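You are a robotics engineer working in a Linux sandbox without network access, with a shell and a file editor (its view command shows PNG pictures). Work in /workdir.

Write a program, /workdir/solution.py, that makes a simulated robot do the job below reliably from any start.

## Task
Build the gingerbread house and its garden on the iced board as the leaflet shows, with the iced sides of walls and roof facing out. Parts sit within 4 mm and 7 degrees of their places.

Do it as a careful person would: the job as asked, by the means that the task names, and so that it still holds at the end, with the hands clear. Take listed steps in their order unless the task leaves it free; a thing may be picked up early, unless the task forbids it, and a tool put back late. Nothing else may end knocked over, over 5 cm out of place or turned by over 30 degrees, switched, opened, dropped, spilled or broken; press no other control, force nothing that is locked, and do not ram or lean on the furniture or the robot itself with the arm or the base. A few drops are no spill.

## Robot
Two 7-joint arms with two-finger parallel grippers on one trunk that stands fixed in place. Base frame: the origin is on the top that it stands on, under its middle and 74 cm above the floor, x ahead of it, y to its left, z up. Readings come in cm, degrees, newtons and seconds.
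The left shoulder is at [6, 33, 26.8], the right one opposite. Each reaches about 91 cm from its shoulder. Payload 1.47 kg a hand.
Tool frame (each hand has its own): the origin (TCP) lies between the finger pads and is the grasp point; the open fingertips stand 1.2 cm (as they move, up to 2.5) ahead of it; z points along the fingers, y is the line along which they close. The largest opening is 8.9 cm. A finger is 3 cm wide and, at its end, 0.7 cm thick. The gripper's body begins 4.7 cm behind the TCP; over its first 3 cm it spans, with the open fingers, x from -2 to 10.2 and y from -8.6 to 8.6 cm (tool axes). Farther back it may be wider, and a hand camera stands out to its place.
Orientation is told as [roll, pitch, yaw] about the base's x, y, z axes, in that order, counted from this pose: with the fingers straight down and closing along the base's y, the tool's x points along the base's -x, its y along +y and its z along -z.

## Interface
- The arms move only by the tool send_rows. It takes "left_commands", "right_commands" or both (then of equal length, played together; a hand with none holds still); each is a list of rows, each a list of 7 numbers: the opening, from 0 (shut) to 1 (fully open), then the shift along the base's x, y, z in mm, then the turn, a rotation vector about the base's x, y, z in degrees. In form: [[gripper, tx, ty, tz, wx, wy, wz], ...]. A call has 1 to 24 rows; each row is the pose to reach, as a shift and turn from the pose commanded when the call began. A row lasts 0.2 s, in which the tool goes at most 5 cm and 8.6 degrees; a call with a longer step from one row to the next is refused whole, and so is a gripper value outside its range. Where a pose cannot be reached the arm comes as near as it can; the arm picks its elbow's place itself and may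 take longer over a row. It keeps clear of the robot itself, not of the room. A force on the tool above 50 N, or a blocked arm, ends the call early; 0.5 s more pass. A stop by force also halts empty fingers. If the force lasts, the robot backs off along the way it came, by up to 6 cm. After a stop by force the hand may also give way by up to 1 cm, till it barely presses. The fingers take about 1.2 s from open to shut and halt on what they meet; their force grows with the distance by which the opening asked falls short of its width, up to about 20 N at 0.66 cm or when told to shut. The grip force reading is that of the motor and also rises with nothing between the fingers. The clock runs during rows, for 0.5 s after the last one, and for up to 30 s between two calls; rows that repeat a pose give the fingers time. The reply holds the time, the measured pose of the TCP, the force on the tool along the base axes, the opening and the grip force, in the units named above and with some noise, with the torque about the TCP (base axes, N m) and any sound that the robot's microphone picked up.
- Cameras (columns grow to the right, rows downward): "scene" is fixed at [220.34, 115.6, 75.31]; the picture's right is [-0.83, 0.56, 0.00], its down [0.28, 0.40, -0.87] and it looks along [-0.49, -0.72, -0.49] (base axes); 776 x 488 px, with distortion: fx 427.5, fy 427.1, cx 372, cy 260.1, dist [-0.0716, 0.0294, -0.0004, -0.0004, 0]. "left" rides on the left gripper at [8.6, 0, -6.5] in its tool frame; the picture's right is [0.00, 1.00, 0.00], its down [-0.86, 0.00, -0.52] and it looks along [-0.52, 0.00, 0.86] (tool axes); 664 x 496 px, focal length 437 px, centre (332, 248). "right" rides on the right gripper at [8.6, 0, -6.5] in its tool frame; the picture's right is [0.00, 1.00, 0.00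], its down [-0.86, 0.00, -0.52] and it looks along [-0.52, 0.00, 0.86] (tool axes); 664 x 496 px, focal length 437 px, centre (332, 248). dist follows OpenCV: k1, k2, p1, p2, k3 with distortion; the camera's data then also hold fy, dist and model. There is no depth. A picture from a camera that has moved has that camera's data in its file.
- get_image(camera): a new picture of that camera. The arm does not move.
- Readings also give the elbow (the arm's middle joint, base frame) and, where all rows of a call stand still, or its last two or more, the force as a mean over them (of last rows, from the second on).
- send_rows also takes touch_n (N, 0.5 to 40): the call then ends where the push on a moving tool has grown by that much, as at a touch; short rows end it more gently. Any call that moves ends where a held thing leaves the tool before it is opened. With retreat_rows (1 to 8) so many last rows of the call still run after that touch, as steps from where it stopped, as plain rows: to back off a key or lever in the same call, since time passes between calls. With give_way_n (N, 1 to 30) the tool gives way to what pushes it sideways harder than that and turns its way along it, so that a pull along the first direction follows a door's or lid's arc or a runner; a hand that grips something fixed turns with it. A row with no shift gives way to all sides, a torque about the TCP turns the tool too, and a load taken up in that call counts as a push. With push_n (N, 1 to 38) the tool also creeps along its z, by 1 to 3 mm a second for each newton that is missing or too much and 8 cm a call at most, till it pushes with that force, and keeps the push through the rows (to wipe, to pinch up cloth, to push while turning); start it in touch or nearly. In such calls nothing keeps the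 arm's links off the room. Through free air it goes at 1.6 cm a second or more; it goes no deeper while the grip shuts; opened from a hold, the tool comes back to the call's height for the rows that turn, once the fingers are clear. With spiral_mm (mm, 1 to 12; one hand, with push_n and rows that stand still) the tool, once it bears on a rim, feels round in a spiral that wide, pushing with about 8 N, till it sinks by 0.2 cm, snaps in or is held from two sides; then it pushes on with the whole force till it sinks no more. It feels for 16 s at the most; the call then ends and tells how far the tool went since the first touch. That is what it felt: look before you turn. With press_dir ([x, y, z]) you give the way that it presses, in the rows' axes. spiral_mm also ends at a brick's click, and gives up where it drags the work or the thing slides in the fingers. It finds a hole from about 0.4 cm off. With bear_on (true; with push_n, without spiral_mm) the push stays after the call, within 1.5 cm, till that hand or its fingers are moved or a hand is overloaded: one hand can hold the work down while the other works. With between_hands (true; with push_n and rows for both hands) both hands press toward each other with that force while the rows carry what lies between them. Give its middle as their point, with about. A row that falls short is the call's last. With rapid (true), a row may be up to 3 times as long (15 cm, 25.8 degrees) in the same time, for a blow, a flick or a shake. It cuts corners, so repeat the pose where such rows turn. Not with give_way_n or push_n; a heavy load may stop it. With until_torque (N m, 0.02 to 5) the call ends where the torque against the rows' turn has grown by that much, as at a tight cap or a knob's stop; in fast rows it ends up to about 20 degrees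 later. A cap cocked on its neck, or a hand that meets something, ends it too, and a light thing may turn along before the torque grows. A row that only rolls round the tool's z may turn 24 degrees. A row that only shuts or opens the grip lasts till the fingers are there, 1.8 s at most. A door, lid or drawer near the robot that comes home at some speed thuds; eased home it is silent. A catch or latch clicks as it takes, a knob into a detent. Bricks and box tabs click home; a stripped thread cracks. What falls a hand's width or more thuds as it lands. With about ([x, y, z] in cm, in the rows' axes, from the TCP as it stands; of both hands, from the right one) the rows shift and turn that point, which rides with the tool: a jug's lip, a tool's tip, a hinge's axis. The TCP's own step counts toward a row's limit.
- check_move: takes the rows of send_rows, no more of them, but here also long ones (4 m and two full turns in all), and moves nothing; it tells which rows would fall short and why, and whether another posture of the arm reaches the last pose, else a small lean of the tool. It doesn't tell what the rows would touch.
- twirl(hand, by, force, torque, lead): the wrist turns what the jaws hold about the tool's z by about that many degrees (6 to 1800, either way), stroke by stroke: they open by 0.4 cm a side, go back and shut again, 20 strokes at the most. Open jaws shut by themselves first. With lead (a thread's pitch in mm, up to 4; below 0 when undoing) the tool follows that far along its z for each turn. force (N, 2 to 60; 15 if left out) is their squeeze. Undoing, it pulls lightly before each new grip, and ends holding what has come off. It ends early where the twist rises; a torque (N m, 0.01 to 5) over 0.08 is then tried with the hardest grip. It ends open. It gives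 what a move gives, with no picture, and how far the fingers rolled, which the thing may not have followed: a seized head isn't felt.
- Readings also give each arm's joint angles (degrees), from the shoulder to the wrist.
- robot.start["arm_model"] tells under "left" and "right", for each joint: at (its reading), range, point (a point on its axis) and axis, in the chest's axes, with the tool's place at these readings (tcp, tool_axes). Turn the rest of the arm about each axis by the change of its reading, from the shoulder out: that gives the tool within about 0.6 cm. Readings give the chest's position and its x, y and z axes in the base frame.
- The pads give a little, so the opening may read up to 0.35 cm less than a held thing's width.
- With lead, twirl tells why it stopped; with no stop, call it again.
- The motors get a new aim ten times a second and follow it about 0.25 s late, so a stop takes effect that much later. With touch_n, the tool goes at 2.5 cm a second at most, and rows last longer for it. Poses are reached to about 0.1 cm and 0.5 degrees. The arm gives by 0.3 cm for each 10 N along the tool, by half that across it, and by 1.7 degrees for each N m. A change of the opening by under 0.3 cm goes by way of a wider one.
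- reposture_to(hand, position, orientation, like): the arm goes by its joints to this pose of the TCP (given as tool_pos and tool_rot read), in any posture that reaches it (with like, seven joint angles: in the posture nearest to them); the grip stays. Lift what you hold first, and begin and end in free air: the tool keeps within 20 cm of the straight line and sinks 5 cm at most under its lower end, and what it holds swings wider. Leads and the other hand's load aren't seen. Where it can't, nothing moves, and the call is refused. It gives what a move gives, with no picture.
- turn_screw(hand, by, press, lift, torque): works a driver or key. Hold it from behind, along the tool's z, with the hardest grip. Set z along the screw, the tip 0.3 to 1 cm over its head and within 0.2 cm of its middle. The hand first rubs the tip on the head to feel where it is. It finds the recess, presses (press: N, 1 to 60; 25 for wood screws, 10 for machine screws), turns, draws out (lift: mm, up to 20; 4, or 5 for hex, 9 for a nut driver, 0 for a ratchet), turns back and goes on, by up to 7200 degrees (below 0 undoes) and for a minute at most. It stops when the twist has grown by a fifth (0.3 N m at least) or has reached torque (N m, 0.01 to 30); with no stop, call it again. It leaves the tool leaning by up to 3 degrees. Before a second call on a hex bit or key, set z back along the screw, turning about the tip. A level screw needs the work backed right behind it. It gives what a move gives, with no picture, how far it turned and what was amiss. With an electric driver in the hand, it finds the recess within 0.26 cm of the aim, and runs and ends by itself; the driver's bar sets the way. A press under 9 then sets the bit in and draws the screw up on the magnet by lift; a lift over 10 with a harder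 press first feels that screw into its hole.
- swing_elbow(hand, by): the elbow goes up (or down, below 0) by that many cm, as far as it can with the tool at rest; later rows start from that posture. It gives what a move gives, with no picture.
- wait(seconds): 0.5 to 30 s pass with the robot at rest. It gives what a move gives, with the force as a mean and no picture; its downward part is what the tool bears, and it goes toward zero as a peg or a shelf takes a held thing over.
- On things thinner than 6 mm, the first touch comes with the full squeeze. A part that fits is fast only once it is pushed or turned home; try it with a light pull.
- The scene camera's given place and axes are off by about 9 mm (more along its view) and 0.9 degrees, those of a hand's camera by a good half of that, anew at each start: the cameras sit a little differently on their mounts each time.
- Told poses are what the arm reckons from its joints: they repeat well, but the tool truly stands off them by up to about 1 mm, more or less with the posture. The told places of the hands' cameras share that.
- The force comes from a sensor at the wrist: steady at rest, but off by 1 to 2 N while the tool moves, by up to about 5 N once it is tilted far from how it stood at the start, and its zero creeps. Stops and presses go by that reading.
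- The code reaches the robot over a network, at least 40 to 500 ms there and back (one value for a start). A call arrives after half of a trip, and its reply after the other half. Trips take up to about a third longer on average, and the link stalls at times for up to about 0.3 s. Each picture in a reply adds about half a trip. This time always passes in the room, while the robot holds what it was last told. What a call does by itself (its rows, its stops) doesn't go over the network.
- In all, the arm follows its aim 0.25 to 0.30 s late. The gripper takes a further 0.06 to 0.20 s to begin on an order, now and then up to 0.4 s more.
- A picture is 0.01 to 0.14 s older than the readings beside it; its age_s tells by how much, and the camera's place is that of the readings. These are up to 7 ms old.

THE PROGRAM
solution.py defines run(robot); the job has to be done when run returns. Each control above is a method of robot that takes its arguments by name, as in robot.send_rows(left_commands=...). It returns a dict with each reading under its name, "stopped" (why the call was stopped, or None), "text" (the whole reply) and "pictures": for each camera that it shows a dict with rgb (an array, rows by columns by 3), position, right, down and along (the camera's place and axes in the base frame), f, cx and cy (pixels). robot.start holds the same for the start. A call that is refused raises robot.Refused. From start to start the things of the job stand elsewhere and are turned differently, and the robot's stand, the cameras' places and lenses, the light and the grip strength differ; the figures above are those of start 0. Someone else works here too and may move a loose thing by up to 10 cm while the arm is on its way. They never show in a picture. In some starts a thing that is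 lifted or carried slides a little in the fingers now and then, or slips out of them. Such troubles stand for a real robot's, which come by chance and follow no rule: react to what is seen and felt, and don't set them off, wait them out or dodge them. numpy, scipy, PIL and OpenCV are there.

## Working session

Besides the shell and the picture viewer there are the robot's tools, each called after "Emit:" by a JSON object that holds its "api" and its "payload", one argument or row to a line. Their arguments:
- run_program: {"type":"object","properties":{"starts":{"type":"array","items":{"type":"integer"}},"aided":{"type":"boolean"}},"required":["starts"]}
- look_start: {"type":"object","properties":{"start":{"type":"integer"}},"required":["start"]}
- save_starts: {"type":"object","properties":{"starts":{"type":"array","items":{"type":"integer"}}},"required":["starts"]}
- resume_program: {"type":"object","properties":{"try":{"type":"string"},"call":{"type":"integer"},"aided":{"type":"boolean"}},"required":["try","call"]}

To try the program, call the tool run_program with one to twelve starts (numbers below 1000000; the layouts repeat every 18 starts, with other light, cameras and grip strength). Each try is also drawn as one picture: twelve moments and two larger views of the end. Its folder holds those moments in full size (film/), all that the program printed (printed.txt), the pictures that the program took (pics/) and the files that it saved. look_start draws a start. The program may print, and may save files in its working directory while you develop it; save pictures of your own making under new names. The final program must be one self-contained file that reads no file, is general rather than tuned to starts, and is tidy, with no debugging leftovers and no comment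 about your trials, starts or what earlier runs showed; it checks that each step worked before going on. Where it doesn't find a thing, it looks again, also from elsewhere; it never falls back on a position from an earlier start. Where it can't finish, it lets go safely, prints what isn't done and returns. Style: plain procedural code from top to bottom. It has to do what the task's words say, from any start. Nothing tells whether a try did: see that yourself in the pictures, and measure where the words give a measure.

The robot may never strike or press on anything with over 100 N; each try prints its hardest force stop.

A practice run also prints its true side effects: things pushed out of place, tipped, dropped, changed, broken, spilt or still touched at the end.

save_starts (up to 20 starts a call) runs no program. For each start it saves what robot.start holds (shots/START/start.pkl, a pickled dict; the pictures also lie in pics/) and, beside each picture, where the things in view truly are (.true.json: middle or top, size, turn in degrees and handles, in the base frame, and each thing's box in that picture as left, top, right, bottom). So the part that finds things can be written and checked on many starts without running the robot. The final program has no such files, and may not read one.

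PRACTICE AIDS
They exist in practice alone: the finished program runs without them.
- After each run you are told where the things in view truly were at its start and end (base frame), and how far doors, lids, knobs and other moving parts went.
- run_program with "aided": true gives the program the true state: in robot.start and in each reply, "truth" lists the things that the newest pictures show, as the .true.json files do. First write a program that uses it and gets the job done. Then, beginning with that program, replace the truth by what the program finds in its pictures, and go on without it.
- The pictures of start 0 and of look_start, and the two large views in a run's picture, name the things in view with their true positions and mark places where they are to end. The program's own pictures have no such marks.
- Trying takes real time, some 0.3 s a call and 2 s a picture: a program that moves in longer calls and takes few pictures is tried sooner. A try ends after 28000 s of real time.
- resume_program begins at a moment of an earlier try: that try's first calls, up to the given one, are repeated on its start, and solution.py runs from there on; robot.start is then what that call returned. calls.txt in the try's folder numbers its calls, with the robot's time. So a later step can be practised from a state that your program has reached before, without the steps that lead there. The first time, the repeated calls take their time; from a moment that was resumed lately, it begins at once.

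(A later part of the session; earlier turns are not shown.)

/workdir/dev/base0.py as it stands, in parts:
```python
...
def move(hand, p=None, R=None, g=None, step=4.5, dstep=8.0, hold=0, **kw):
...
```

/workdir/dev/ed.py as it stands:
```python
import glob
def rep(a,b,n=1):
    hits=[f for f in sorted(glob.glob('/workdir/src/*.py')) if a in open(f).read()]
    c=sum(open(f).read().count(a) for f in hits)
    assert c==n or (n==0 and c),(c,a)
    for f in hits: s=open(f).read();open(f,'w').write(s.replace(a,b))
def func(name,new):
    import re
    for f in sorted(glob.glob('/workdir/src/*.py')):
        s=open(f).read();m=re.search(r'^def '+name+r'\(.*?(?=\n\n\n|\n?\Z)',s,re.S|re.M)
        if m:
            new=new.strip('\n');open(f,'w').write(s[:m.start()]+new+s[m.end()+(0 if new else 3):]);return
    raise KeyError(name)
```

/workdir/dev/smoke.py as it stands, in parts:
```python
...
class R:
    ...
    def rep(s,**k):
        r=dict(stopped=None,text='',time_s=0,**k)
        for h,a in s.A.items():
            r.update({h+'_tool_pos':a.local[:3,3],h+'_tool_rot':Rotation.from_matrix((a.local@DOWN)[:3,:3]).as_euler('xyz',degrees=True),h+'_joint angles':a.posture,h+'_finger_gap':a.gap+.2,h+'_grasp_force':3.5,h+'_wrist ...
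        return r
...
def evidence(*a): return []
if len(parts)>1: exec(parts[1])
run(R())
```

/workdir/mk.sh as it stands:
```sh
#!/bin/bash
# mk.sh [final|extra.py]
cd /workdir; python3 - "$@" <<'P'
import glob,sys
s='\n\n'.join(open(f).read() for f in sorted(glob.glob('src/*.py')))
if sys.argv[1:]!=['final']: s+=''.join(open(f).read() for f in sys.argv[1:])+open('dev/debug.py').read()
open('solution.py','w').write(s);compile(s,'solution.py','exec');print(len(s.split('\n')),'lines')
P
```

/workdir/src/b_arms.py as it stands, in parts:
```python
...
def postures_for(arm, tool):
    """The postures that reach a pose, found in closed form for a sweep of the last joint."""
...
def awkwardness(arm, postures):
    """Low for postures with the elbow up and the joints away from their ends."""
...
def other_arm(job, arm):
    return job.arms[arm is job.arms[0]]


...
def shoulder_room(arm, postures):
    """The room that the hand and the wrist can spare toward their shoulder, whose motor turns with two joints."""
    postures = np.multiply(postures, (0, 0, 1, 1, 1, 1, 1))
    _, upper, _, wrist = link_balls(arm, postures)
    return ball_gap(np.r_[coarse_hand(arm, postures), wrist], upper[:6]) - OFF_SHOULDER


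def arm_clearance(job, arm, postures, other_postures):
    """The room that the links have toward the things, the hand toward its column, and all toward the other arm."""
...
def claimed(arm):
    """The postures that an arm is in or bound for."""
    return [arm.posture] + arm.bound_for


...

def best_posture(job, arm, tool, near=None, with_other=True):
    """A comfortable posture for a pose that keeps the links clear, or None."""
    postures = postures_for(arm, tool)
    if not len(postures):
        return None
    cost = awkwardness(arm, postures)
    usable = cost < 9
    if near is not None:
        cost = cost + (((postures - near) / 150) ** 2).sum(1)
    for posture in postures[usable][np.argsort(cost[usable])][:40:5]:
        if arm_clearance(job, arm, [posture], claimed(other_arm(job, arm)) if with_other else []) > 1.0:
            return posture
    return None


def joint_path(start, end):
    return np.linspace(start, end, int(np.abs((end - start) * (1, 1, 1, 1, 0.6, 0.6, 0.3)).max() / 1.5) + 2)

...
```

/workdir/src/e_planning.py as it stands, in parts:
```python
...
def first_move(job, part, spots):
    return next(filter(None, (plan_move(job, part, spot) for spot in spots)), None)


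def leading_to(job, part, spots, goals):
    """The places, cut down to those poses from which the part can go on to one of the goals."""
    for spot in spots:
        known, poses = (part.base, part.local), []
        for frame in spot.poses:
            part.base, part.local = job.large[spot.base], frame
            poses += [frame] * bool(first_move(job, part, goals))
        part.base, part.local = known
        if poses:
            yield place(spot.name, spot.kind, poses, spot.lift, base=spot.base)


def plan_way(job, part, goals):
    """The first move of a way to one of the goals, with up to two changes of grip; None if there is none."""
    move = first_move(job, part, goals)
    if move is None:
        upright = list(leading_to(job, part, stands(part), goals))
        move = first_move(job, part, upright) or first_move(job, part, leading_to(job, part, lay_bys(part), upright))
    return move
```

```bash
cd /workdir && cat > dev/meas.py <<'P'
# meas.py: reads "start: bx by yaw | kind x y z yaw, ..." and tells how far each part is from its place
import sys,numpy as np
N={'F':[(0,-.55,6.2,0)],'B':[(0,7.75,6.2,180)],'D':[(1.8,-2.7,3.2,90),(1.8,-2.7,3.2,-90)],'C':[(0,3.6,13.6,0),(0,3.6,13.6,180)],
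'W':[(-4.65,3.6,3.8,-90),(4.65,3.6,3.8,90)],'R':[(-3.3,3.6,9.5,-90),(3.3,3.6,9.5,90)],
'f':[(s*9.5,-4.4,3.6,a) for s in(-1,1) for a in(0,180)],'t':[(s*9.5,-4.4,5,a) for s in(-1,1) for a in(90,-90)],
'c':[(-11.23,5.6,4.65,180),(11.23,5.6,4.65,0)],'g':[(x,-7.7,2.1,None) for x in(-5.4,-1.8,1.8,5.4)]}
for l in sys.stdin:
    if not l.strip(): continue
    name,rest=l.split(':');b,parts=rest.split('|');bx,by,a=map(float,b.split());c,s=np.cos(np.radians(a)),np.sin(np.radians(a));out=[]
    for p in parts.split(','):
        k,*v=p.split();x,y,z,w=map(float,v);x-=bx;y-=by;q=np.array([c*x+s*y,-s*x+c*y,z])
        e=[(np.linalg.norm(q-n[:3]),0 if n[3] is None else abs((w-a-n[3]+180)%360-180),q-n[:3]) for n in N[k]]
        d,t,v=min(e,key=lambda e:e[0]+e[1]/10);out.append((d,t,k,v))
    bias=np.median([o[3] for o in out if o[2] in 'DWfg'],axis=0)
    out.sort(key=lambda o:-o[0])
    print(name,len(out),'parts; worst mm (less slot bias):',[(k,round(10*d,1),round(10*np.linalg.norm(v-bias),1)) for d,t,k,v in out[:3]].__repr__().replace('np.float64',''),'worst deg',max(o[1] for o in out),'bias',bias.round(2))
P
python3 dev/meas.py <<'E'
92: 45 -7.2 92 | F 45.7 -7.1 6.2 92,B 37.3 -7.4 6.2 -88,D 47.8 -5.3 3.2 2,C 41.5 -7.3 13.6 92,W 41.7 -11.9 3.8 2,R 41.7 -10.6 9.5 2,f 49.8 -16.5 3.6 92,t 49.8 -16.6 5 1,c 39.1 4.1 4.6 92,W 41.4 -2.6 3.8 -178,R 41.6 -3.9 9.5 -178,f 49.3 2.4 3.6 92,t 49.2 2.4 5 2,c 39.9 -18.7 4.6 -88,g 53 -12.3 2.1 92
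90: 44.2 5.7 102 | F 44.9 5.8 6.2 102,B 36.7 4.1 6.2 -78,D 46.6 8 3.2 12,C 40.8 5 13.6 102,R 41.6 1.7 9.5 12,f 50.6 -2.6 3.6 102,c 41.2 -6.6 4.6 -78,W 39.8 9.5 3.8 -168,R 40.1 8.2 9.5 -168,f 46.6 15.9 3.6 -78,c 36.5 15.5 4.7 102,g 53.1 2.1 2.1 0
96: 54.2 20.1 80 | F 54.8 20 6.2 80,B 46.6 21.4 6.2 -100,C 50.8 20.7 13.6 -100,R 50.1 17.5 9.5 -10,f 57 10.1 3.6 80,c 50.7 32.3 4.6 81,W 51.5 25.3 3.8 170,R 51.3 24 9.5 170,f 60.2 28.8 3.6 80,c 46.9 9.8 4.6 -100,g 60.9 13.5 2.1 0
97: 43 -3 90 | F 43.7 -3 6.2 90,B 35.3 -3 6.2 -90,D 45.8 -1.2 3.2 0,C 39.5 -3 13.6 -90,R 39.5 -6.3 9.5 0,f 47.5 -12.5 3.6 90,c 37.5 8.4 4.6 90,W 39.5 1.6 3.8 -180,R 39.6 .3 9.5 -180,c 37.5 -14.3 4.7 -90
99: 43.5 .4 91 | F 44.2 .4 6.2 91,B 35.9 .3 6.2 -90,D 46.3 2.2 3.2 0,C 40.1 .3 13.6 -89,W 40.1 -4.3 3.8 1,R 40.1 -3 9.5 1,f 48.1 -9.1 3.6 91,c 37.9 11.7 4.6 90,W 40 5 3.8 -180,R 39.8 3.6 9.5 -179,c 38.1 -11.1 4.6 -89
101: 48.7 2 -3 | F 48.7 1.4 6.2 -3,B 49.2 9.7 6.2 177,D 50.3 -.8 3.2 -93,C 48.9 5.5 13.6 177,W 44.3 5.8 3.8 -93,R 45.6 5.8 9.5 -93,f 39.1 -2 3.6 177,c 37.7 8.2 4.6 176,W 53.6 5.3 3.8 87,R 52.3 5.3 9.5 87,c 60.3 6.9 4.7 -7
104: 48.8 -14.1 91 | F 49.5 -14.1 6.2 91,B 41.2 -14.2 6.2 -89,D 51.6 -12.2 3.2 -178,C 45.3 -14.2 13.6 91,W 45.4 -18.8 3.8 1,R 45.2 -17.5 9.5 1,f 53.5 -23.5 3.6 -89,c 43.5 -25.6 4.6 -89,R 45.2 -10.8 9.5 -179,c 43.1 -2.8 4.6 91
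E
while pgrep -f dev/smoke.py >/dev/null; do sleep 3; done; cat /tmp/s80.txt; grep -c REFUSED /tmp/sm/036_start80/log.txt; grep "=====\|FAILED" /tmp/sm/036_start80/log.txt | cut -c1-150| tail -11
```

```text
92 15 parts; worst mm (less slot bias): [('R', (3.4), (1.9)), ('c', (2.9), (2.5)), ('f', (2.4), (1.2))] worst deg 1.0 bias [ 0.03 -0.15  0.  ]
90 12 parts; worst mm (less slot bias): [('g', (2.6), (1.4)), ('R', (2.4), (1.1)), ('c', (2.1), (1.7))] worst deg 0 bias [-0.02 -0.13  0.  ]
96 11 parts; worst mm (less slot bias): [('c', (2.7), (3.2)), ('c', (1.9), (1.0)), ('f', (1.7), (0.7))] worst deg 1.0 bias [ 0.09 -0.04  0.  ]
97 10 parts; worst mm (less slot bias): [('c', (2.0), (1.8)), ('R', (2.0), (1.0)), ('F', (1.5), (0.5))] worst deg 0.0 bias [ 0.  -0.1  0. ]
99 11 parts; worst mm (less slot bias): [('c', (2.6), (2.1)), ('C', (2.0), (0.8)), ('W', (1.8), (0.6))] worst deg 1.0 bias [-0.02 -0.12  0.  ]
101 11 parts; worst mm (less slot bias): [('R', (1.7), (0.9)), ('f', (1.6), (0.8)), ('c', (1.5), (0.8))] worst deg 4.0 bias [ 0.06 -0.04  0.  ]
104 10 parts; worst mm (less slot bias): [('c', (2.1), (2.0)), ('c', (2.0), (1.6)), ('B', (1.5), (0.2))] worst deg 1.0 bias [ 0.02 -0.13  0.  ]
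t recent call last):
  File "<string>", line 97, in run
  File "<string>", line 2066, in run
  File "<string>", line 2044, in build
  File "<string>", line 2044, in <genexpr>
  File "<string>", line 71, in fill
  File "<string>", line 1984, in fill
  File "<string>", line 19, in g
  File "<string>", line 1972, in next_move
  File "<string>", line 19, in g
  File "<string>", line 1461, in find_again
  File "<string>", line 1423, in track_down
  File "<string>", line 19, in g
  File "<string>", line 1343, in pin_down
  File "<string>", line 1323, in sightings
IndexError: list index out of range

[560 0s/237 p109] END
18
[162 0s/12 p33] next_move ===== door door right w 0.70 1.50 1.50 2.39 gap 2.10 2.10 hover 11.20
[195 0s/15 p40] next_move ===== left roof left roof right w 0.70 0.00 0.20 1.19 gap 2.10 2.10 hover 2.20
[237 0s/17 p49] next_move ===== right roof right roof right w 0.70 0.50 4.10 4.54 gap 2.10 1.20 hover 2.20
[272 0s/19 p56] next_move ===== chimney chimney right w 2.56 0.50 0.50 1.18 gap 3.96 3.96 hover 2.20
[304 0s/22 p64] next_move ===== left tree foot left tree foot left w 0.60 0.00 0.00 0.93 gap 2.00 2.00 hover 2.20
[340 0s/26 p71] next_move ===== right tree foot right tree foot right w 0.60 0.00 0.00 0.88 gap 2.00 2.00 hover 2.20
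[375 0s/29 p78] next_move ===== left tree tip left tree tip right w 0.60 0.00 1.46 2.50 gap 2.00 2.00 hover 5.75
[413 0s/31 p85] next_move ===== right tree tip right tree tip right w 0.60 0.00 1.46 2.29 gap 2.00 2.00 hover 5.75
[460 0s/52 p92] next_move ===== left candy cane garden rack1.2 left w 0.96 1.00 2.49 9.88 gap 1.46 2.36 hover 2.20 cpu 11.9
[496 0s/62 p100] next_move ===== left candy cane left candy cane left w 0.96 0.50 0.50 8.05 gap 2.36 2.36 hover 2.20
[554 0s/234 p107] next_move ===== right candy cane NONE cpu 158.6
```

```bash
cd /workdir && grep "cane" runs/036_start80/log.txt | grep "=====\|pin_down\|LOST\|find_again\|still_there" | cut -c1-170; echo; grep "cane" runs/032_start44/log.txt | grep "=====\|pin_down\|LOST\|find_again" | cut -c1-170; echo; grep "cane" runs/039_start98/log.txt | grep "pin_down\|LOST\|find_again" | cut -c1-170; sed -n '/^def track_down/,$p' src/d_finding.py
```

```text
[66 150s/263 p20] pin_down cane True [36.31 19.49  0.5 ] [-0.  1. -0.]  cpu 2.3
[70 159s/278 p22] pin_down cane True [28.42 31.63  1.36] [ 0.91 -0.42 -0.  ]  cpu 1.3
[610 995s/1572 p111] next_move ===== left candy cane garden rack1.2 left w 0.96 1.00 2.55 5.44 gap 1.46 2.36 hover 2.20 cpu 12.0
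[619 1023s/1599 p112]   fit still_there cane [112] 103/115 [-0.05  0.03 -0.    0.    0.    0.16] 
[646 1075s/1679 p119] next_move ===== left candy cane left candy cane left w 0.96 0.50 0.50 4.13 gap 2.36 2.36 hover 2.20
[701 1167s/2058 p128] next_move ===== right candy cane NONE cpu 174.0
[707 1206s/2109 p130] pin_down cane True [26.64 31.15  0.5 ] [-0.  1. -0.]  cpu 1.4
[707 1206s/2109 p130] find_again cane True  cpu 4.1
[707 1206s/2184 p130] next_move ===== right candy cane garden rack0 left w 0.96 0.00 1.55 7.24 gap 2.36 1.46 hover 1 cpu 78.0
[711 1242s/2221 p131]   fit still_there cane [131] 111/125 [ 0.05 -0.03 -0.   -0.   -0.   -0.08] 
[742 1287s/2317 p138] next_move ===== right candy cane garden rack1.2 left w 0.96 0.60 2.14 3.56 gap 1.46 2.36 hover 2.20 cpu 13.4
[759 1317s/2356 p139]   fit still_there cane [139] 84/103 [-0.12 -0.04 -0.    0.   -0.   -0.25] 
[791 1374s/2460 p146] next_move ===== right candy cane right candy cane left w 0.96 0.50 0.50 4.59 gap 2.36 2.36 hover 2.20

[69 124s/292 p20] pin_down cane False [35.66 23.   -1.76] [0.36 0.2  0.91] true-est [ 0.64 -3.4   2.26] y-147 t90 cpu 2.0
[75 138s/323 p22] pin_down cane True [26.7 31.2  0.5] [-0.  1. -0.] true-est [ 0.  0. -0.] y-126 t90 cpu 1.8
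[79 146s/345 p24] pin_down cane False [34.26 22.51 -2.61] [0.09 0.13 0.99] true-est [ 2.04 -2.91  3.11] y-147 t90 cpu 1.7
[83 154s/365 p26] pin_down cane True [36.31 19.44  0.49] [-0.  1. -0.] true-est [-0.01  0.16  0.01] y-147 t90 cpu 1.8
[749 1038s/2198 p121] next_move ===== left candy cane garden rack0 left w 0.96 0.00 1.55 7.08 gap 2.36 1.46 hover 1 cpu 102.9
[765 1090s/2269 p124] pin_down cane False [24.44 33.84 -1.9 ] [-0.29  0.57  0.77] true-est [-0.84  1.66  2.4 ] y-130 t90 cpu 1.2
[773 1106s/2304 p127] pin_down cane True [23.6  35.42  0.49] [-0.  1. -0.] true-est [0.   0.08 0.01] y-130 t90 cpu 1.6
[773 1106s/2304 p127] find_again cane True true-est [0.   0.08 0.01] y-130 t90 cpu 10.2
[773 1106s/2414 p127] next_move ===== left candy cane garden rack0 left w 0.96 0.60 2.14 5.81 gap 2.36 1.46 hover 1 cpu 112.8
[814 1191s/2579 p135] next_move ===== left candy cane garden rack1.2 left w 0.96 0.60 2.14 3.52 gap 1.46 2.36 hover 2.20 cpu 14.9
[846 1253s/2691 p143] next_move ===== left candy cane left candy cane left w 0.96 0.50 0.50 3.07 gap 2.36 2.36 hover 2.20
[878 1304s/2903 p150] next_move ===== right candy cane garden rack0 left w 8.10 2.50 4.00 8.25 gap 8.88 8.88 hover 1 cpu 86.1
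[917 1390s/3060 p158] next_move ===== right candy cane garden rack1.2 left w 0.96 0.60 2.14 3.47 gap 1.46 2.36 hover 2.20 cpu 13.8
[967 1479s/3213 p166] next_move ===== right candy cane right candy cane left w 0.96 0.50 0.50 2.58 gap 2.36 2.36 hover 2.20

[62 127s/226 p20] pin_down cane True [26.67 31.16  0.49] [0. 1. 0.]  cpu 2.1
[66 136s/244 p22] pin_down cane True [36.25 19.51  0.48] [-0.  1. -0.]  cpu 1.7
def track_down(job, part, views):
    """Pins a loose part down in close views. If they only hint at it, it adds views from lower down."""
    found = pin_down(job, views, part)
    if not found and agreement(job, views, [part]).share > 0.1:
        found = pin_down(job, views + look_closely(job, part, (33, 42), (50, 42, 33)), part)
    return found


def find(job, part, views):
    """Finds a loose part in the views or, failing that, by looking round again. True if it is found."""
    for spots in [[]] + SURVEY_SPOTS:
        views, tried = look_round(job, spots, (22, 10, 31)) if spots else views, []
        note_pose(part, NOWHERE, None)
        for _, frame in sightings(job, views, part):
            if len(tried) < 4 and not any(close_to(frame, other, 3, 180, part.shape.middle) for other in tried):
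                tried.append(frame)
                note_pose(part, frame, None)
                if track_down(job, part, look_closely(job, part)):
                    return True
    note_pose(part, NOWHERE, None)
    return False


def find_deck_again(job, deck):
    """Looks for the board or a rack round about its record, in case it was moved."""
    views = look_round(job, [middle_of(deck)[:2] + (0, aside) for aside in (-7, 7)])
    if fit_deck(job, views, deck) < 0.4 and note_large_things(job, views, [deck.kind]):
        fit_deck(job, views, deck, (1.5, 1.5, 0.02, 0.01, 0.01, 3), (14, 8, 5, 3))


def find_again(job, part):
    """Looks for a part whose record is in doubt: where it was, then round about. True if it is found."""
    if part.local is NOWHERE:
        return find(job, part, [])
    if getattr(part.base, "kind", None) in DECKS:
        find_deck_again(job, part.base)
    spot, views = middle_of(part), look_closely(job, part)
    if in_slot(part) and agreement(job, views, [part], 4).share > 0.5:
        return True
    note_pose(part, where(part), None)
    return track_down(job, part, views) or find(job, part, look_round(job, [spot[:2]]))
```

```bash
cd /workdir && python3 - <<'P'
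exec(open('dev/ed.py').read())
func('best_posture','''
def best_posture(job, arm, tool, near=None, with_other=True):
    """A comfortable posture for a pose that keeps the links clear, failing that the least cramped one, or None."""
    postures, cramped = postures_for(arm, tool), []
    if not len(postures):
        return None
    cost = awkwardness(arm, postures)
    usable = cost < 9
    if near is not None:
        cost = cost + (((postures - near) / 150) ** 2).sum(1)
    for posture in postures[usable][np.argsort(cost[usable])][:40:5]:
        if arm_clearance(job, arm, [posture], claimed(other_arm(job, arm)) if with_other else []) > 1.0:
            if shoulder_room(arm, [posture]) > 1.0:
                return posture
            cramped.append(posture)
    return max(cramped, key=lambda one: shoulder_room(arm, [one]), default=None)
''')
s=open('dev/smoke.py').read()
s=s.replace("if len(parts)>1: exec(parts[1])","if len(sys.argv)>2:\n    _ls=leaflet_steps;leaflet_steps=lambda:eval('_ls()'+sys.argv[2])\nif len(parts)>1: exec(parts[1])")
open('dev/smoke.py','w').write(s)
P
./mk.sh && python3 dev/lint.py; export OMP_NUM_THREADS=1; time ( (python3 dev/smoke.py 036_start80 '[:13]';python3 dev/smoke.py 039_start99 '[7:]') & (python3 dev/smoke.py 036_start77 '[7:]'; python3 dev/smoke.py 039_start92 '[7:]'); wait); for r in 036_start80 039_start99 036_start77 039_start92; do grep -c REFUSED /tmp/sm/$r/log.txt; grep "=====.*cane\|FAILED" /tmp/sm/$r/log.txt | cut -c1-150; done
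```

```text
2178 lines
unused []
long []
The house and its garden are built.
[555 0s/77 p109] END
The house and its garden are built.
[458 0s/117 p110] END
The house and its garden are built.
[405 0s/54 p102] END
The house and its garden are built.
[525 0s/117 p111] END
9
[460 0s/58 p92] next_move ===== left candy cane garden rack1.2 left w 0.96 1.00 2.49 6.60 gap 1.46 2.36 hover 2.20 cpu 12.6
[499 0s/68 p100] next_move ===== left candy cane left candy cane left w 0.96 0.50 0.50 7.48 gap 2.36 2.36 hover 2.20
0
[185 0s/18 p41] next_move ===== left candy cane left candy cane left w 0.96 1.00 1.81 4.01 gap 2.36 2.36 hover 2.20
[213 0s/32 p49] next_move ===== right candy cane garden rack1.2 left w 2.98 1.00 1.00 5.93 gap 4.38 4.38 hover 2.20 cpu 12.0
[247 0s/35 p57] next_move ===== right candy cane right candy cane left w 0.96 0.00 0.00 1.20 gap 2.36 2.36 hover 2.20
0
[194 0s/20 p39] next_move ===== left candy cane left candy cane left w 0.96 1.00 1.81 5.23 gap 2.36 2.36 hover 2.20
[222 0s/82 p47] next_move ===== right candy cane garden rack0 left w 0.96 1.00 2.55 6.95 gap 2.36 1.46 hover 1 cpu 53.8
[258 0s/95 p55] next_move ===== right candy cane garden rack1.2 left w 0.96 0.20 1.75 3.27 gap 1.46 2.36 hover 2.20 cpu 9.8
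[288 0s/97 p63] next_move ===== right candy cane right candy cane left w 0.96 0.00 0.00 1.11 gap 2.36 2.36 hover 2.20
0
[205 0s/32 p39] next_move ===== left candy cane garden rack1.2 left w 0.96 0.20 0.20 3.84 gap 2.36 2.36 hover 2.20 cpu 10.6
[239 0s/34 p47] next_move ===== left candy cane left candy cane left w 0.96 0.00 0.00 0.81 gap 2.36 2.36 hover 2.20
[281 0s/75 p54] next_move ===== right candy cane garden rack0 left w 8.00 1.50 3.00 3.91 gap 8.88 8.88 hover 1 cpu 31.9
[314 0s/89 p62] next_move ===== right candy cane garden rack1.2 left w 0.96 0.20 1.75 3.43 gap 1.46 2.36 hover 2.20 cpu 9.9
[344 0s/91 p70] next_move ===== right candy cane right candy cane left w 0.96 0.00 0.00 1.03 gap 2.36 2.36 hover 2.20
real	3m55.304s
user	5m41.031s
sys	0m1.245s
```

```bash
cd /workdir && python3 - <<'P'
exec(open('dev/ed.py').read())
rep('''            poses += [frame] * bool(first_move(job, part, goals))
''','''            move = first_move(job, part, goals)
            if move is not None and shoulder_room(move.arm, move.first) > 0.5:
                poses.append(frame)
''')
rep("from which the part can go on to one of the goals.","from which the part can well go on to one of the goals.")
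P
./mk.sh && python3 dev/lint.py; export OMP_NUM_THREADS=1; time ( (python3 dev/smoke.py 036_start80 '[:13]') & (python3 dev/smoke.py 039_start98 '[:14]'); wait); for r in 036_start80 039_start98; do grep -c REFUSED /tmp/sm/$r/log.txt; grep "=====.*cane\|FAILED" /tmp/sm/$r/log.txt | cut -c1-150; done; cp -r src keep/src_040
```

```text
2180 lines
unused []
long []
The house and its garden are built.
[542 0s/68 p109] END
The house and its garden are built.
[677 0s/205 p138] END
0
[460 0s/57 p92] next_move ===== left candy cane garden rack1.2 left w 0.96 1.00 2.49 6.64 gap 1.46 2.36 hover 2.20 cpu 12.3
[499 0s/61 p100] next_move ===== left candy cane left candy cane left w 0.96 0.50 0.50 4.19 gap 2.36 2.36 hover 2.20
0
[483 0s/138 p98] next_move ===== left candy cane garden rack0 left w 0.96 0.20 1.75 7.36 gap 2.36 1.46 hover 1 cpu 95.6
[519 0s/157 p106] next_move ===== left candy cane garden rack1.2 left w 0.96 0.60 2.14 3.48 gap 1.46 2.36 hover 2.20 cpu 13.5
[563 0s/169 p114] next_move ===== left candy cane left candy cane left w 0.96 0.50 0.50 3.05 gap 2.36 2.36 hover 2.20
[594 0s/189 p121] next_move ===== right candy cane garden rack1.2 left w 0.96 1.00 2.67 7.01 gap 1.46 2.36 hover 2.20 cpu 12.2
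[641 0s/198 p129] next_move ===== right candy cane right candy cane left w 0.96 0.50 0.50 2.52 gap 2.36 2.36 hover 2.20
real	3m25.665s
user	4m16.044s
sys	0m0.488s
```

Emit:
{"api": "run_program", "payload": {
  "starts": [116,117,110,105,103,106,107,102]
}}

```text
start 116: the program ran to its end; ended at 1876 s after 1077 calls; force stops 0; side effects: none; picture: runs/040_start116/film.png
truly, at the start (base frame, cm): iced board middle [40.3, -5.8, 0.9], turned 135.0 degrees; gable with doorway middle [65.6, -34.5, 6.2], turned 124.0 degrees; gable with window middle [59.4, -38.7, 6.2], turned 124.0 degrees; red door cookie middle [18.0, 17.3, 3.2], turned 135.0 degrees; chimney cookie middle [4.6, 10.1, 2.1], turned -136.0 degrees; side wall cookie middle [72.2, -30.0, 3.8], turned 124.0 degrees; roof cookie middle [57.7, -22.9, 4.4], turned 124.0 degrees; tree cookie with a foot middle [26.9, 7.8, 3.6], turned 135.0 degrees; tree cookie with a tip middle [22.6, 3.5, 3.8], turned 135.0 degrees; candy cane middle [36.3, 19.6, 0.5], turned -147.0 degrees; side wall cookie middle [64.3, -18.4, 3.8], turned 124.0 degrees; roof cookie middle [51.5, -27.2, 4.4], turned 124.0 degrees; tree cookie with a foot middle [22.3, 12.4, 3.6], turned 135.0 degrees; tree cookie with a tip middle [18.0, 8.1, 3.8], turned 135.0 degrees; candy cane middle [26.7, 31.2, 0.5], turned -126.0 degrees; gumdrop middle [32.9, 14.5, 3.3], turned 135.0 degrees
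truly, at the end (base frame, cm): iced board middle [40.3, -5.8, 0.9], turned 135.0 degrees; gable with doorway middle [40.6, -5.5, 6.2], turned 135.0 degrees; gable with window middle [34.9, -11.2, 6.2], turned -45.0 degrees; red door cookie middle [41.0, -2.6, 3.2], turned -135.0 degrees; chimney cookie middle [37.8, -8.3, 13.6], turned 135.0 degrees; side wall cookie middle [41.1, -11.6, 3.8], turned 45.0 degrees; roof cookie middle [40.3, -10.6, 9.5], turned 45.0 degrees; tree cookie with a foot middle [50.2, -9.4, 3.6], turned 135.0 degrees; tree cookie with a tip middle [50.2, -9.4, 5.0], turned 45.0 degrees; candy cane middle [44.4, -17.7, 4.7], turned -45.0 degrees; side wall cookie middle [34.5, -5.1, 3.8], turned -135.0 degrees; roof cookie middle [35.5, -5.9, 9.5], turned -135.0 degrees; tree cookie with a foot middle [36.7, 4.0, 3.6], turned 135.0 degrees; tree cookie with a tip middle [36.6, 4.0, 5.0], turned 45.0 degrees; candy cane middle [28.3, -1.7, 4.6], turned 135.0 degrees; gumdrop middle [49.7, -4.1, 2.1], turned 135.0 degrees
The house and its garden are built.
[1077 1876s/2975 p205] END

start 117: the program ran to its end; ended at 1626 s after 1013 calls; force stops 0; side effects: none; picture: runs/040_start117/film.png
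truly, at the start (base frame, cm): iced board middle [43.5, 0.4, 0.9], turned 91.0 degrees; gable with doorway middle [45.0, -42.2, 6.2], turned 99.0 degrees; gable with window middle [37.6, -43.4, 6.2], turned 99.0 degrees; red door cookie middle [44.7, 35.4, 3.2], turned 93.0 degrees; chimney cookie middle [43.0, 47.7, 2.1], turned -62.0 degrees; side wall cookie middle [52.8, -40.9, 3.8], turned 99.0 degrees; roof cookie middle [42.7, -28.4, 4.4], turned 99.0 degrees; tree cookie with a foot middle [44.8, 22.4, 3.6], turned 93.0 degrees; tree cookie with a tip middle [38.8, 22.1, 3.8], turned 93.0 degrees; candy cane middle [58.0, 11.9, 0.5], turned 170.0 degrees; side wall cookie middle [50.5, -27.1, 3.8], turned 99.0 degrees; roof cookie middle [35.3, -29.6, 4.4], turned 99.0 degrees; tree cookie with a foot middle [44.5, 28.9, 3.6], turned 93.0 degrees; tree cookie with a tip middle [38.5, 28.6, 3.8], turned 93.0 degrees; candy cane middle [22.6, 30.1, 0.5], turned -62.0 degrees; gumdrop middle [53.5, 29.3, 3.3], turned 93.0 degrees
truly, at the end (base frame, cm): iced board middle [43.5, 0.4, 0.9], turned 91.0 degrees; gable with doorway middle [44.2, 0.4, 6.2], turned 90.0 degrees; gable with window middle [35.9, 0.3, 6.2], turned -89.0 degrees; red door cookie middle [46.3, 2.3, 3.2], turned 1.0 degrees; chimney cookie middle [40.1, 0.4, 13.6], turned -90.0 degrees; side wall cookie middle [40.1, -4.3, 3.8], turned 1.0 degrees; roof cookie middle [40.1, -3.0, 9.5], turned 0.0 degrees; tree cookie with a foot middle [48.2, -9.1, 3.6], turned 91.0 degrees; tree cookie with a tip middle [48.2, -9.1, 5.0], turned 1.0 degrees; candy cane middle [37.9, 11.7, 4.6], turned 91.0 degrees; side wall cookie middle [40.0, 5.0, 3.8], turned -179.0 degrees; roof cookie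 middle [40.2, 3.7, 9.5], turned -180.0 degrees; tree cookie with a foot middle [47.9, 9.9, 3.6], turned 91.0 degrees; tree cookie with a tip middle [47.9, 9.9, 5.0], turned 1.0 degrees; candy cane middle [38.2, -11.1, 4.6], turned -89.0 degrees; gumdrop middle [51.4, -4.9, 2.1], turned 90.0 degrees
The house and its garden are built.
[1013 1626s/2479 p191] END

start 110: the program ran to its end; ended at 1743 s after 999 calls; force stops 0; side effects: none; picture: runs/040_start110/film.png
truly, at the start (base frame, cm): iced board middle [45.0, -7.2, 0.9], turned 92.0 degrees; gable with doorway middle [42.2, -44.2, 6.2], turned 89.0 degrees; gable with window middle [34.7, -44.1, 6.2], turned 89.0 degrees; red door cookie middle [45.8, 30.2, 3.2], turned 85.0 degrees; chimney cookie middle [26.2, 36.4, 2.1], turned -10.0 degrees; side wall cookie middle [50.2, -44.4, 3.8], turned 89.0 degrees; roof cookie middle [42.6, -30.3, 4.4], turned 89.0 degrees; tree cookie with a foot middle [44.2, 17.2, 3.6], turned 85.0 degrees; tree cookie with a tip middle [38.2, 17.8, 3.8], turned 85.0 degrees; candy cane middle [58.6, 13.8, 0.5], turned 156.0 degrees; side wall cookie middle [50.6, -30.5, 3.8], turned 89.0 degrees; roof cookie middle [35.1, -30.1, 4.4], turned 89.0 degrees; tree cookie with a foot middle [44.7, 23.7, 3.6], turned 85.0 degrees; tree cookie with a tip middle [38.8, 24.3, 3.8], turned 85.0 degrees; candy cane middle [27.7, 30.9, 0.5], turned -112.0 degrees; gumdrop middle [53.7, 22.9, 3.3], turned 85.0 degrees
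truly, at the end (base frame, cm): iced board middle [45.0, -7.2, 0.9], turned 92.0 degrees; gable with doorway middle [45.7, -7.2, 6.2], turned 92.0 degrees; gable with window middle [37.4, -7.4, 6.2], turned -88.0 degrees; red door cookie middle [47.7, -5.3, 3.2], turned 2.0 degrees; chimney cookie middle [41.6, -7.3, 13.6], turned -88.0 degrees; side wall cookie middle [41.7, -11.9, 3.8], turned 2.0 degrees; roof cookie middle [41.7, -10.6, 9.5], turned 2.0 degrees; tree cookie with a foot middle [49.8, -16.5, 3.6], turned 92.0 degrees; tree cookie with a tip middle [49.8, -16.5, 5.0], turned 2.0 degrees; candy cane middle [39.1, 4.0, 4.6], turned 91.0 degrees; side wall cookie middle [41.4, -2.6, 3.8], turned -178.0 degrees; roof cookie middle [41.5, -4.0, 9.5], turned -178.0 degrees; tree cookie with a foot middle [49.2, 2.5, 3.6], turned 92.0 degrees; tree cookie with a tip middle [49.2, 2.4, 5.0], turned 2.0 degrees; candy cane middle [39.9, -18.7, 4.6], turned -88.0 degrees; gumdrop middle [53.1, -12.4, 2.1], turned 92.0 degrees
The house and its garden are built.
[999 1742s/2797 p185] END

start 105: the program ran to its end; ended at 1392 s after 862 calls; force stops 0; side effects: none; picture: runs/040_start105/film.png
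truly, at the start (base frame, cm): iced board middle [48.3, 6.4, 0.9], turned 83.0 degrees; gable with doorway middle [45.0, -32.3, 6.2], turned 98.0 degrees; gable with window middle [37.6, -33.4, 6.2], turned 98.0 degrees; red door cookie middle [45.0, 39.5, 3.2], turned 90.0 degrees; chimney cookie middle [55.1, 52.1, 2.1], turned 79.0 degrees; side wall cookie middle [52.9, -31.1, 3.8], turned 98.0 degrees; roof cookie middle [42.9, -18.4, 4.4], turned 98.0 degrees; tree cookie with a foot middle [44.5, 26.5, 3.6], turned 90.0 degrees; tree cookie with a tip middle [38.5, 26.5, 3.8], turned 90.0 degrees; candy cane middle [62.6, 35.3, 0.5], turned 11.0 degrees; side wall cookie middle [50.9, -17.2, 3.8], turned 98.0 degrees; roof cookie middle [35.5, -19.5, 4.4], turned 98.0 degrees; tree cookie with a foot middle [44.5, 33.0, 3.6], turned 90.0 degrees; tree cookie with a tip middle [38.5, 33.0, 3.8], turned 90.0 degrees; candy cane middle [21.5, 36.9, 0.5], turned -79.0 degrees; gumdrop middle [53.5, 33.0, 3.3], turned 90.0 degrees
truly, at the end (base frame, cm): iced board middle [48.3, 6.4, 0.9], turned 83.0 degrees; gable with doorway middle [48.9, 6.3, 6.2], turned 83.0 degrees; gable with window middle [40.7, 7.2, 6.2], turned -97.0 degrees; red door cookie middle [51.2, 7.9, 3.2], turned 173.0 degrees; chimney cookie middle [44.9, 6.8, 13.6], turned -96.0 degrees; side wall cookie middle [44.2, 2.2, 3.8], turned -7.0 degrees; roof cookie middle [44.4, 3.5, 9.5], turned -6.0 degrees; tree cookie with a foot middle [51.6, -3.6, 3.6], turned 83.0 degrees; tree cookie with a tip middle [51.6, -3.6, 5.0], turned -6.0 degrees; candy cane middle [41.5, -4.3, 4.6], turned -96.0 degrees; side wall cookie middle [45.3, 11.4, 3.8], turned 173.0 degrees; roof cookie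 middle [45.2, 10.1, 9.5], turned 174.0 degrees; tree cookie with a foot middle [53.8, 15.3, 3.6], turned 83.0 degrees; tree cookie with a tip middle [53.9, 15.2, 5.0], turned -7.0 degrees; candy cane middle [44.1, 18.3, 4.6], turned 83.0 degrees; gumdrop middle [55.5, 0.1, 2.1], turned 83.0 degrees
The house and its garden are built.
[862 1392s/2279 p172] END

start 103: the program ran to its end; ended at 1508 s after 892 calls; force stops 0; side effects: none; picture: runs/040_start103/film.png
truly, at the start (base frame, cm): iced board middle [46.3, -4.9, 0.9], turned 6.0 degrees; gable with doorway middle [41.3, -41.0, 6.2], turned 77.0 degrees; gable with window middle [34.0, -39.3, 6.2], turned 77.0 degrees; red door cookie middle [43.4, 31.1, 3.2], turned 89.0 degrees; chimney cookie middle [62.5, 17.8, 2.1], turned -100.0 degrees; side wall cookie middle [49.0, -42.9, 3.8], turned 77.0 degrees; roof cookie middle [44.5, -27.4, 4.4], turned 77.0 degrees; tree cookie with a foot middle [42.7, 18.1, 3.6], turned 89.0 degrees; tree cookie with a tip middle [36.7, 18.2, 3.8], turned 89.0 degrees; candy cane middle [31.5, 24.0, 0.5], turned 173.0 degrees; side wall cookie middle [52.3, -29.3, 3.8], turned 77.0 degrees; roof cookie middle [37.2, -25.7, 4.4], turned 77.0 degrees; tree cookie with a foot middle [42.8, 24.6, 3.6], turned 89.0 degrees; tree cookie with a tip middle [36.8, 24.7, 3.8], turned 89.0 degrees; candy cane middle [62.3, 28.3, 0.5], turned 1.0 degrees; gumdrop middle [51.8, 24.5, 3.3], turned 89.0 degrees
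truly, at the end (base frame, cm): iced board middle [46.3, -4.9, 0.9], turned 6.0 degrees; gable with doorway middle [46.3, -5.6, 6.2], turned 6.0 degrees; gable with window middle [45.5, 2.7, 6.2], turned -174.0 degrees; red door cookie middle [48.3, -7.6, 3.2], turned -85.0 degrees; chimney cookie middle [45.9, -1.5, 13.6], turned 6.0 degrees; roof cookie middle [42.6, -1.7, 9.5], turned -84.0 degrees; tree cookie with a foot middle [37.2, -10.4, 3.6], turned -174.0 degrees; tree cookie with a tip middle [37.2, -10.3, 5.0], turned -84.0 degrees; candy cane middle [57.1, 1.6, 4.6], turned 5.0 degrees; side wall cookie middle [50.5, -1.0, 3.8], turned 96.0 degrees; roof cookie middle [49.2, -1.1, 9.5], turned 96.0 degrees; tree cookie with a foot middle [56.1, -8.5, 3.6], turned -174.0 degrees; tree cookie with a tip middle [56.1, -8.5, 5.0], turned 96.0 degrees; candy cane middle [34.4, -0.6, 4.6], turned -175.0 degrees; gumdrop middle [41.6, -13.3, 2.1], turned 5.0 degrees; gumdrop middle [45.2, -12.9, 2.1], turned -170.0 degrees
The house and its garden are built.
[892 1508s/2324 p172] END

start 106: the program ran to its end; ended at 1800 s after 1125 calls; force stops 0; side effects: gh roof0 broken; picture: runs/040_start106/film.png
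truly, at the start (base frame, cm): iced board middle [47.5, -4.4, 0.9], turned 12.0 degrees; gable with doorway middle [45.1, -40.7, 6.2], turned 80.0 degrees; gable with window middle [37.8, -39.4, 6.2], turned 80.0 degrees; red door cookie middle [45.0, 29.5, 3.2], turned 90.0 degrees; chimney cookie middle [33.7, 21.2, 2.1], turned -102.0 degrees; side wall cookie middle [53.0, -42.2, 3.8], turned 80.0 degrees; roof cookie middle [47.7, -27.0, 4.4], turned 80.0 degrees; tree cookie with a foot middle [44.5, 16.5, 3.6], turned 90.0 degrees; tree cookie with a tip middle [38.5, 16.5, 3.8], turned 90.0 degrees; candy cane middle [32.9, 50.0, 0.5], turned 128.0 degrees; side wall cookie middle [55.6, -28.4, 3.8], turned 80.0 degrees; roof cookie middle [40.3, -25.6, 4.4], turned 80.0 degrees; tree cookie with a foot middle [44.5, 23.0, 3.6], turned 90.0 degrees; tree cookie with a tip middle [38.5, 23.0, 3.8], turned 90.0 degrees; candy cane middle [50.6, 47.0, 0.5], turned 19.0 degrees; gumdrop middle [53.5, 23.0, 3.3], turned 90.0 degrees
truly, at the end (base frame, cm): iced board middle [47.5, -4.4, 0.9], turned 12.0 degrees; gable with doorway middle [47.6, -5.1, 6.2], turned 12.0 degrees; gable with window middle [45.9, 3.1, 6.2], turned -168.0 degrees; red door cookie middle [49.9, -6.8, 3.2], turned -78.0 degrees; chimney cookie middle [33.7, 21.2, 2.1], turned -102.0 degrees; side wall cookie middle [42.3, -1.9, 3.8], turned -78.0 degrees; roof cookie middle [954.9, -515.2, -6070.2], turned 79.0 degrees; tree cookie with a tip middle [39.2, -10.8, 5.0], turned 102.0 degrees; candy cane middle [35.3, -1.6, 4.6], turned -168.0 degrees; side wall cookie middle [51.4, 0.0, 3.8], turned 102.0 degrees; roof cookie middle [40.3, -25.7, 4.4], turned 80.0 degrees; tree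 cookie with a foot middle [57.7, -6.8, 3.6], turned -168.0 degrees; tree cookie with a tip middle [57.8, -6.9, 5.0], turned 102.0 degrees; candy cane middle [57.5, 3.4, 4.6], turned 13.0 degrees; gumdrop middle [54.5, -10.9, 2.1], turned 126.0 degrees; gumdrop middle [47.4, -12.4, 2.1], turned 12.0 degrees
FAILED left roof
Not done: left roof, right roof, chimney
[1125 1800s/2949 p226] END

start 107: the program ran to its end; ended at 1531 s after 1008 calls; force stops 0; side effects: none; picture: runs/040_start107/film.png
truly, at the start (base frame, cm): iced board middle [48.0, -6.7, 0.9], turned -6.0 degrees; gable with doorway middle [41.4, -41.1, 6.2], turned 90.0 degrees; gable with window middle [33.9, -41.1, 6.2], turned 90.0 degrees; red door cookie middle [45.0, 29.5, 3.2], turned 90.0 degrees; chimney cookie middle [61.8, 22.4, 1.9], turned -11.0 degrees; side wall cookie middle [49.4, -41.1, 3.8], turned 90.0 degrees; roof cookie middle [41.4, -27.1, 4.4], turned 90.0 degrees; tree cookie with a foot middle [44.5, 16.5, 3.6], turned 90.0 degrees; tree cookie with a tip middle [38.5, 16.5, 3.8], turned 90.0 degrees; candy cane middle [27.2, 32.4, 0.5], turned -169.0 degrees; side wall cookie middle [49.4, -27.1, 3.8], turned 90.0 degrees; roof cookie middle [33.9, -27.1, 4.4], turned 90.0 degrees; tree cookie with a foot middle [44.5, 23.0, 3.6], turned 90.0 degrees; tree cookie with a tip middle [38.5, 23.0, 3.8], turned 90.0 degrees; candy cane middle [62.3, 12.6, 0.5], turned -22.0 degrees; gumdrop middle [53.5, 23.0, 3.3], turned 90.0 degrees
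truly, at the end (base frame, cm): iced board middle [48.0, -6.7, 0.9], turned -6.0 degrees; gable with doorway middle [48.0, -7.4, 6.2], turned -5.0 degrees; gable with window middle [48.7, 0.9, 6.2], turned 175.0 degrees; red door cookie middle [49.5, -9.7, 3.2], turned -95.0 degrees; chimney cookie middle [48.3, -3.3, 13.6], turned -5.0 degrees; roof cookie middle [45.0, -3.0, 9.5], turned -95.0 degrees; tree cookie with a foot middle [38.1, -10.3, 3.6], turned -5.0 degrees; tree cookie with a tip middle [38.1, -10.3, 5.0], turned -95.0 degrees; candy cane middle [37.2, -0.1, 4.6], turned 175.0 degrees; side wall cookie middle [53.0, -3.6, 3.8], turned 85.0 degrees; roof cookie middle [51.7, -3.5, 9.5], turned 85.0 degrees; tree cookie with a foot middle [57.1, -12.1, 3.6], turned 174.0 degrees; tree cookie with a tip middle [57.1, -12.0, 5.0], turned -95.0 degrees; candy cane middle [59.9, -2.4, 4.6], turned -5.0 degrees; gumdrop middle [41.9, -14.0, 2.1], turned -11.0 degrees; gumdrop middle [45.5, -14.4, 2.1], turned 175.0 degrees
The house and its garden are built.
[1008 1531s/2394 p183] END

start 102: the program ran to its end; ended at 1442 s after 892 calls; force stops 0; side effects: none; picture: runs/040_start102/film.png
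truly, at the start (base frame, cm): iced board middle [42.1, -6.2, 0.9], turned 97.0 degrees; gable with doorway middle [41.3, -44.1, 6.2], turned 81.0 degrees; gable with window middle [33.9, -42.9, 6.2], turned 81.0 degrees; red door cookie middle [45.0, 29.5, 3.2], turned 90.0 degrees; chimney cookie middle [17.2, 42.2, 2.1], turned 23.0 degrees; side wall cookie middle [49.2, -45.3, 3.8], turned 81.0 degrees; roof cookie middle [43.4, -30.2, 4.4], turned 81.0 degrees; tree cookie with a foot middle [44.5, 16.5, 3.6], turned 90.0 degrees; tree cookie with a tip middle [38.5, 16.5, 3.8], turned 90.0 degrees; candy cane middle [29.8, 38.5, 0.5], turned 78.0 degrees; side wall cookie middle [51.3, -31.5, 3.8], turned 81.0 degrees; roof cookie middle [36.0, -29.1, 4.4], turned 81.0 degrees; tree cookie with a foot middle [44.5, 23.0, 3.6], turned 90.0 degrees; tree cookie with a tip middle [38.5, 23.0, 3.8], turned 90.0 degrees; candy cane middle [25.2, 43.9, 0.5], turned 48.0 degrees; gumdrop middle [53.5, 23.0, 3.3], turned 90.0 degrees
truly, at the end (base frame, cm): iced board middle [42.1, -6.2, 0.9], turned 97.0 degrees; gable with doorway middle [42.8, -6.1, 6.2], turned 97.0 degrees; gable with window middle [34.5, -7.1, 6.2], turned -84.0 degrees; red door cookie middle [44.7, -4.1, 3.2], turned 6.0 degrees; chimney cookie middle [38.7, -6.6, 13.6], turned -83.0 degrees; roof cookie middle [39.1, -9.9, 9.5], turned 7.0 degrees; tree cookie with a foot middle [47.7, -15.1, 3.6], turned 97.0 degrees; tree cookie with a tip middle [47.8, -15.1, 5.0], turned 6.0 degrees; candy cane middle [35.4, 4.5, 4.6], turned 97.0 degrees; side wall cookie middle [38.1, -2.0, 3.8], turned -173.0 degrees; roof cookie middle [38.2, -3.3, 9.5], turned -173.0 degrees; tree cookie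 with a foot middle [45.6, 3.8, 3.6], turned 97.0 degrees; tree cookie with a tip middle [45.6, 3.8, 5.0], turned 6.0 degrees; candy cane middle [38.0, -18.2, 4.6], turned -84.0 degrees; gumdrop middle [50.6, -10.7, 2.1], turned 96.0 degrees; gumdrop middle [50.1, -7.2, 2.1], turned 98.0 degrees
The house and its garden are built.
[892 1442s/2344 p175] END
```

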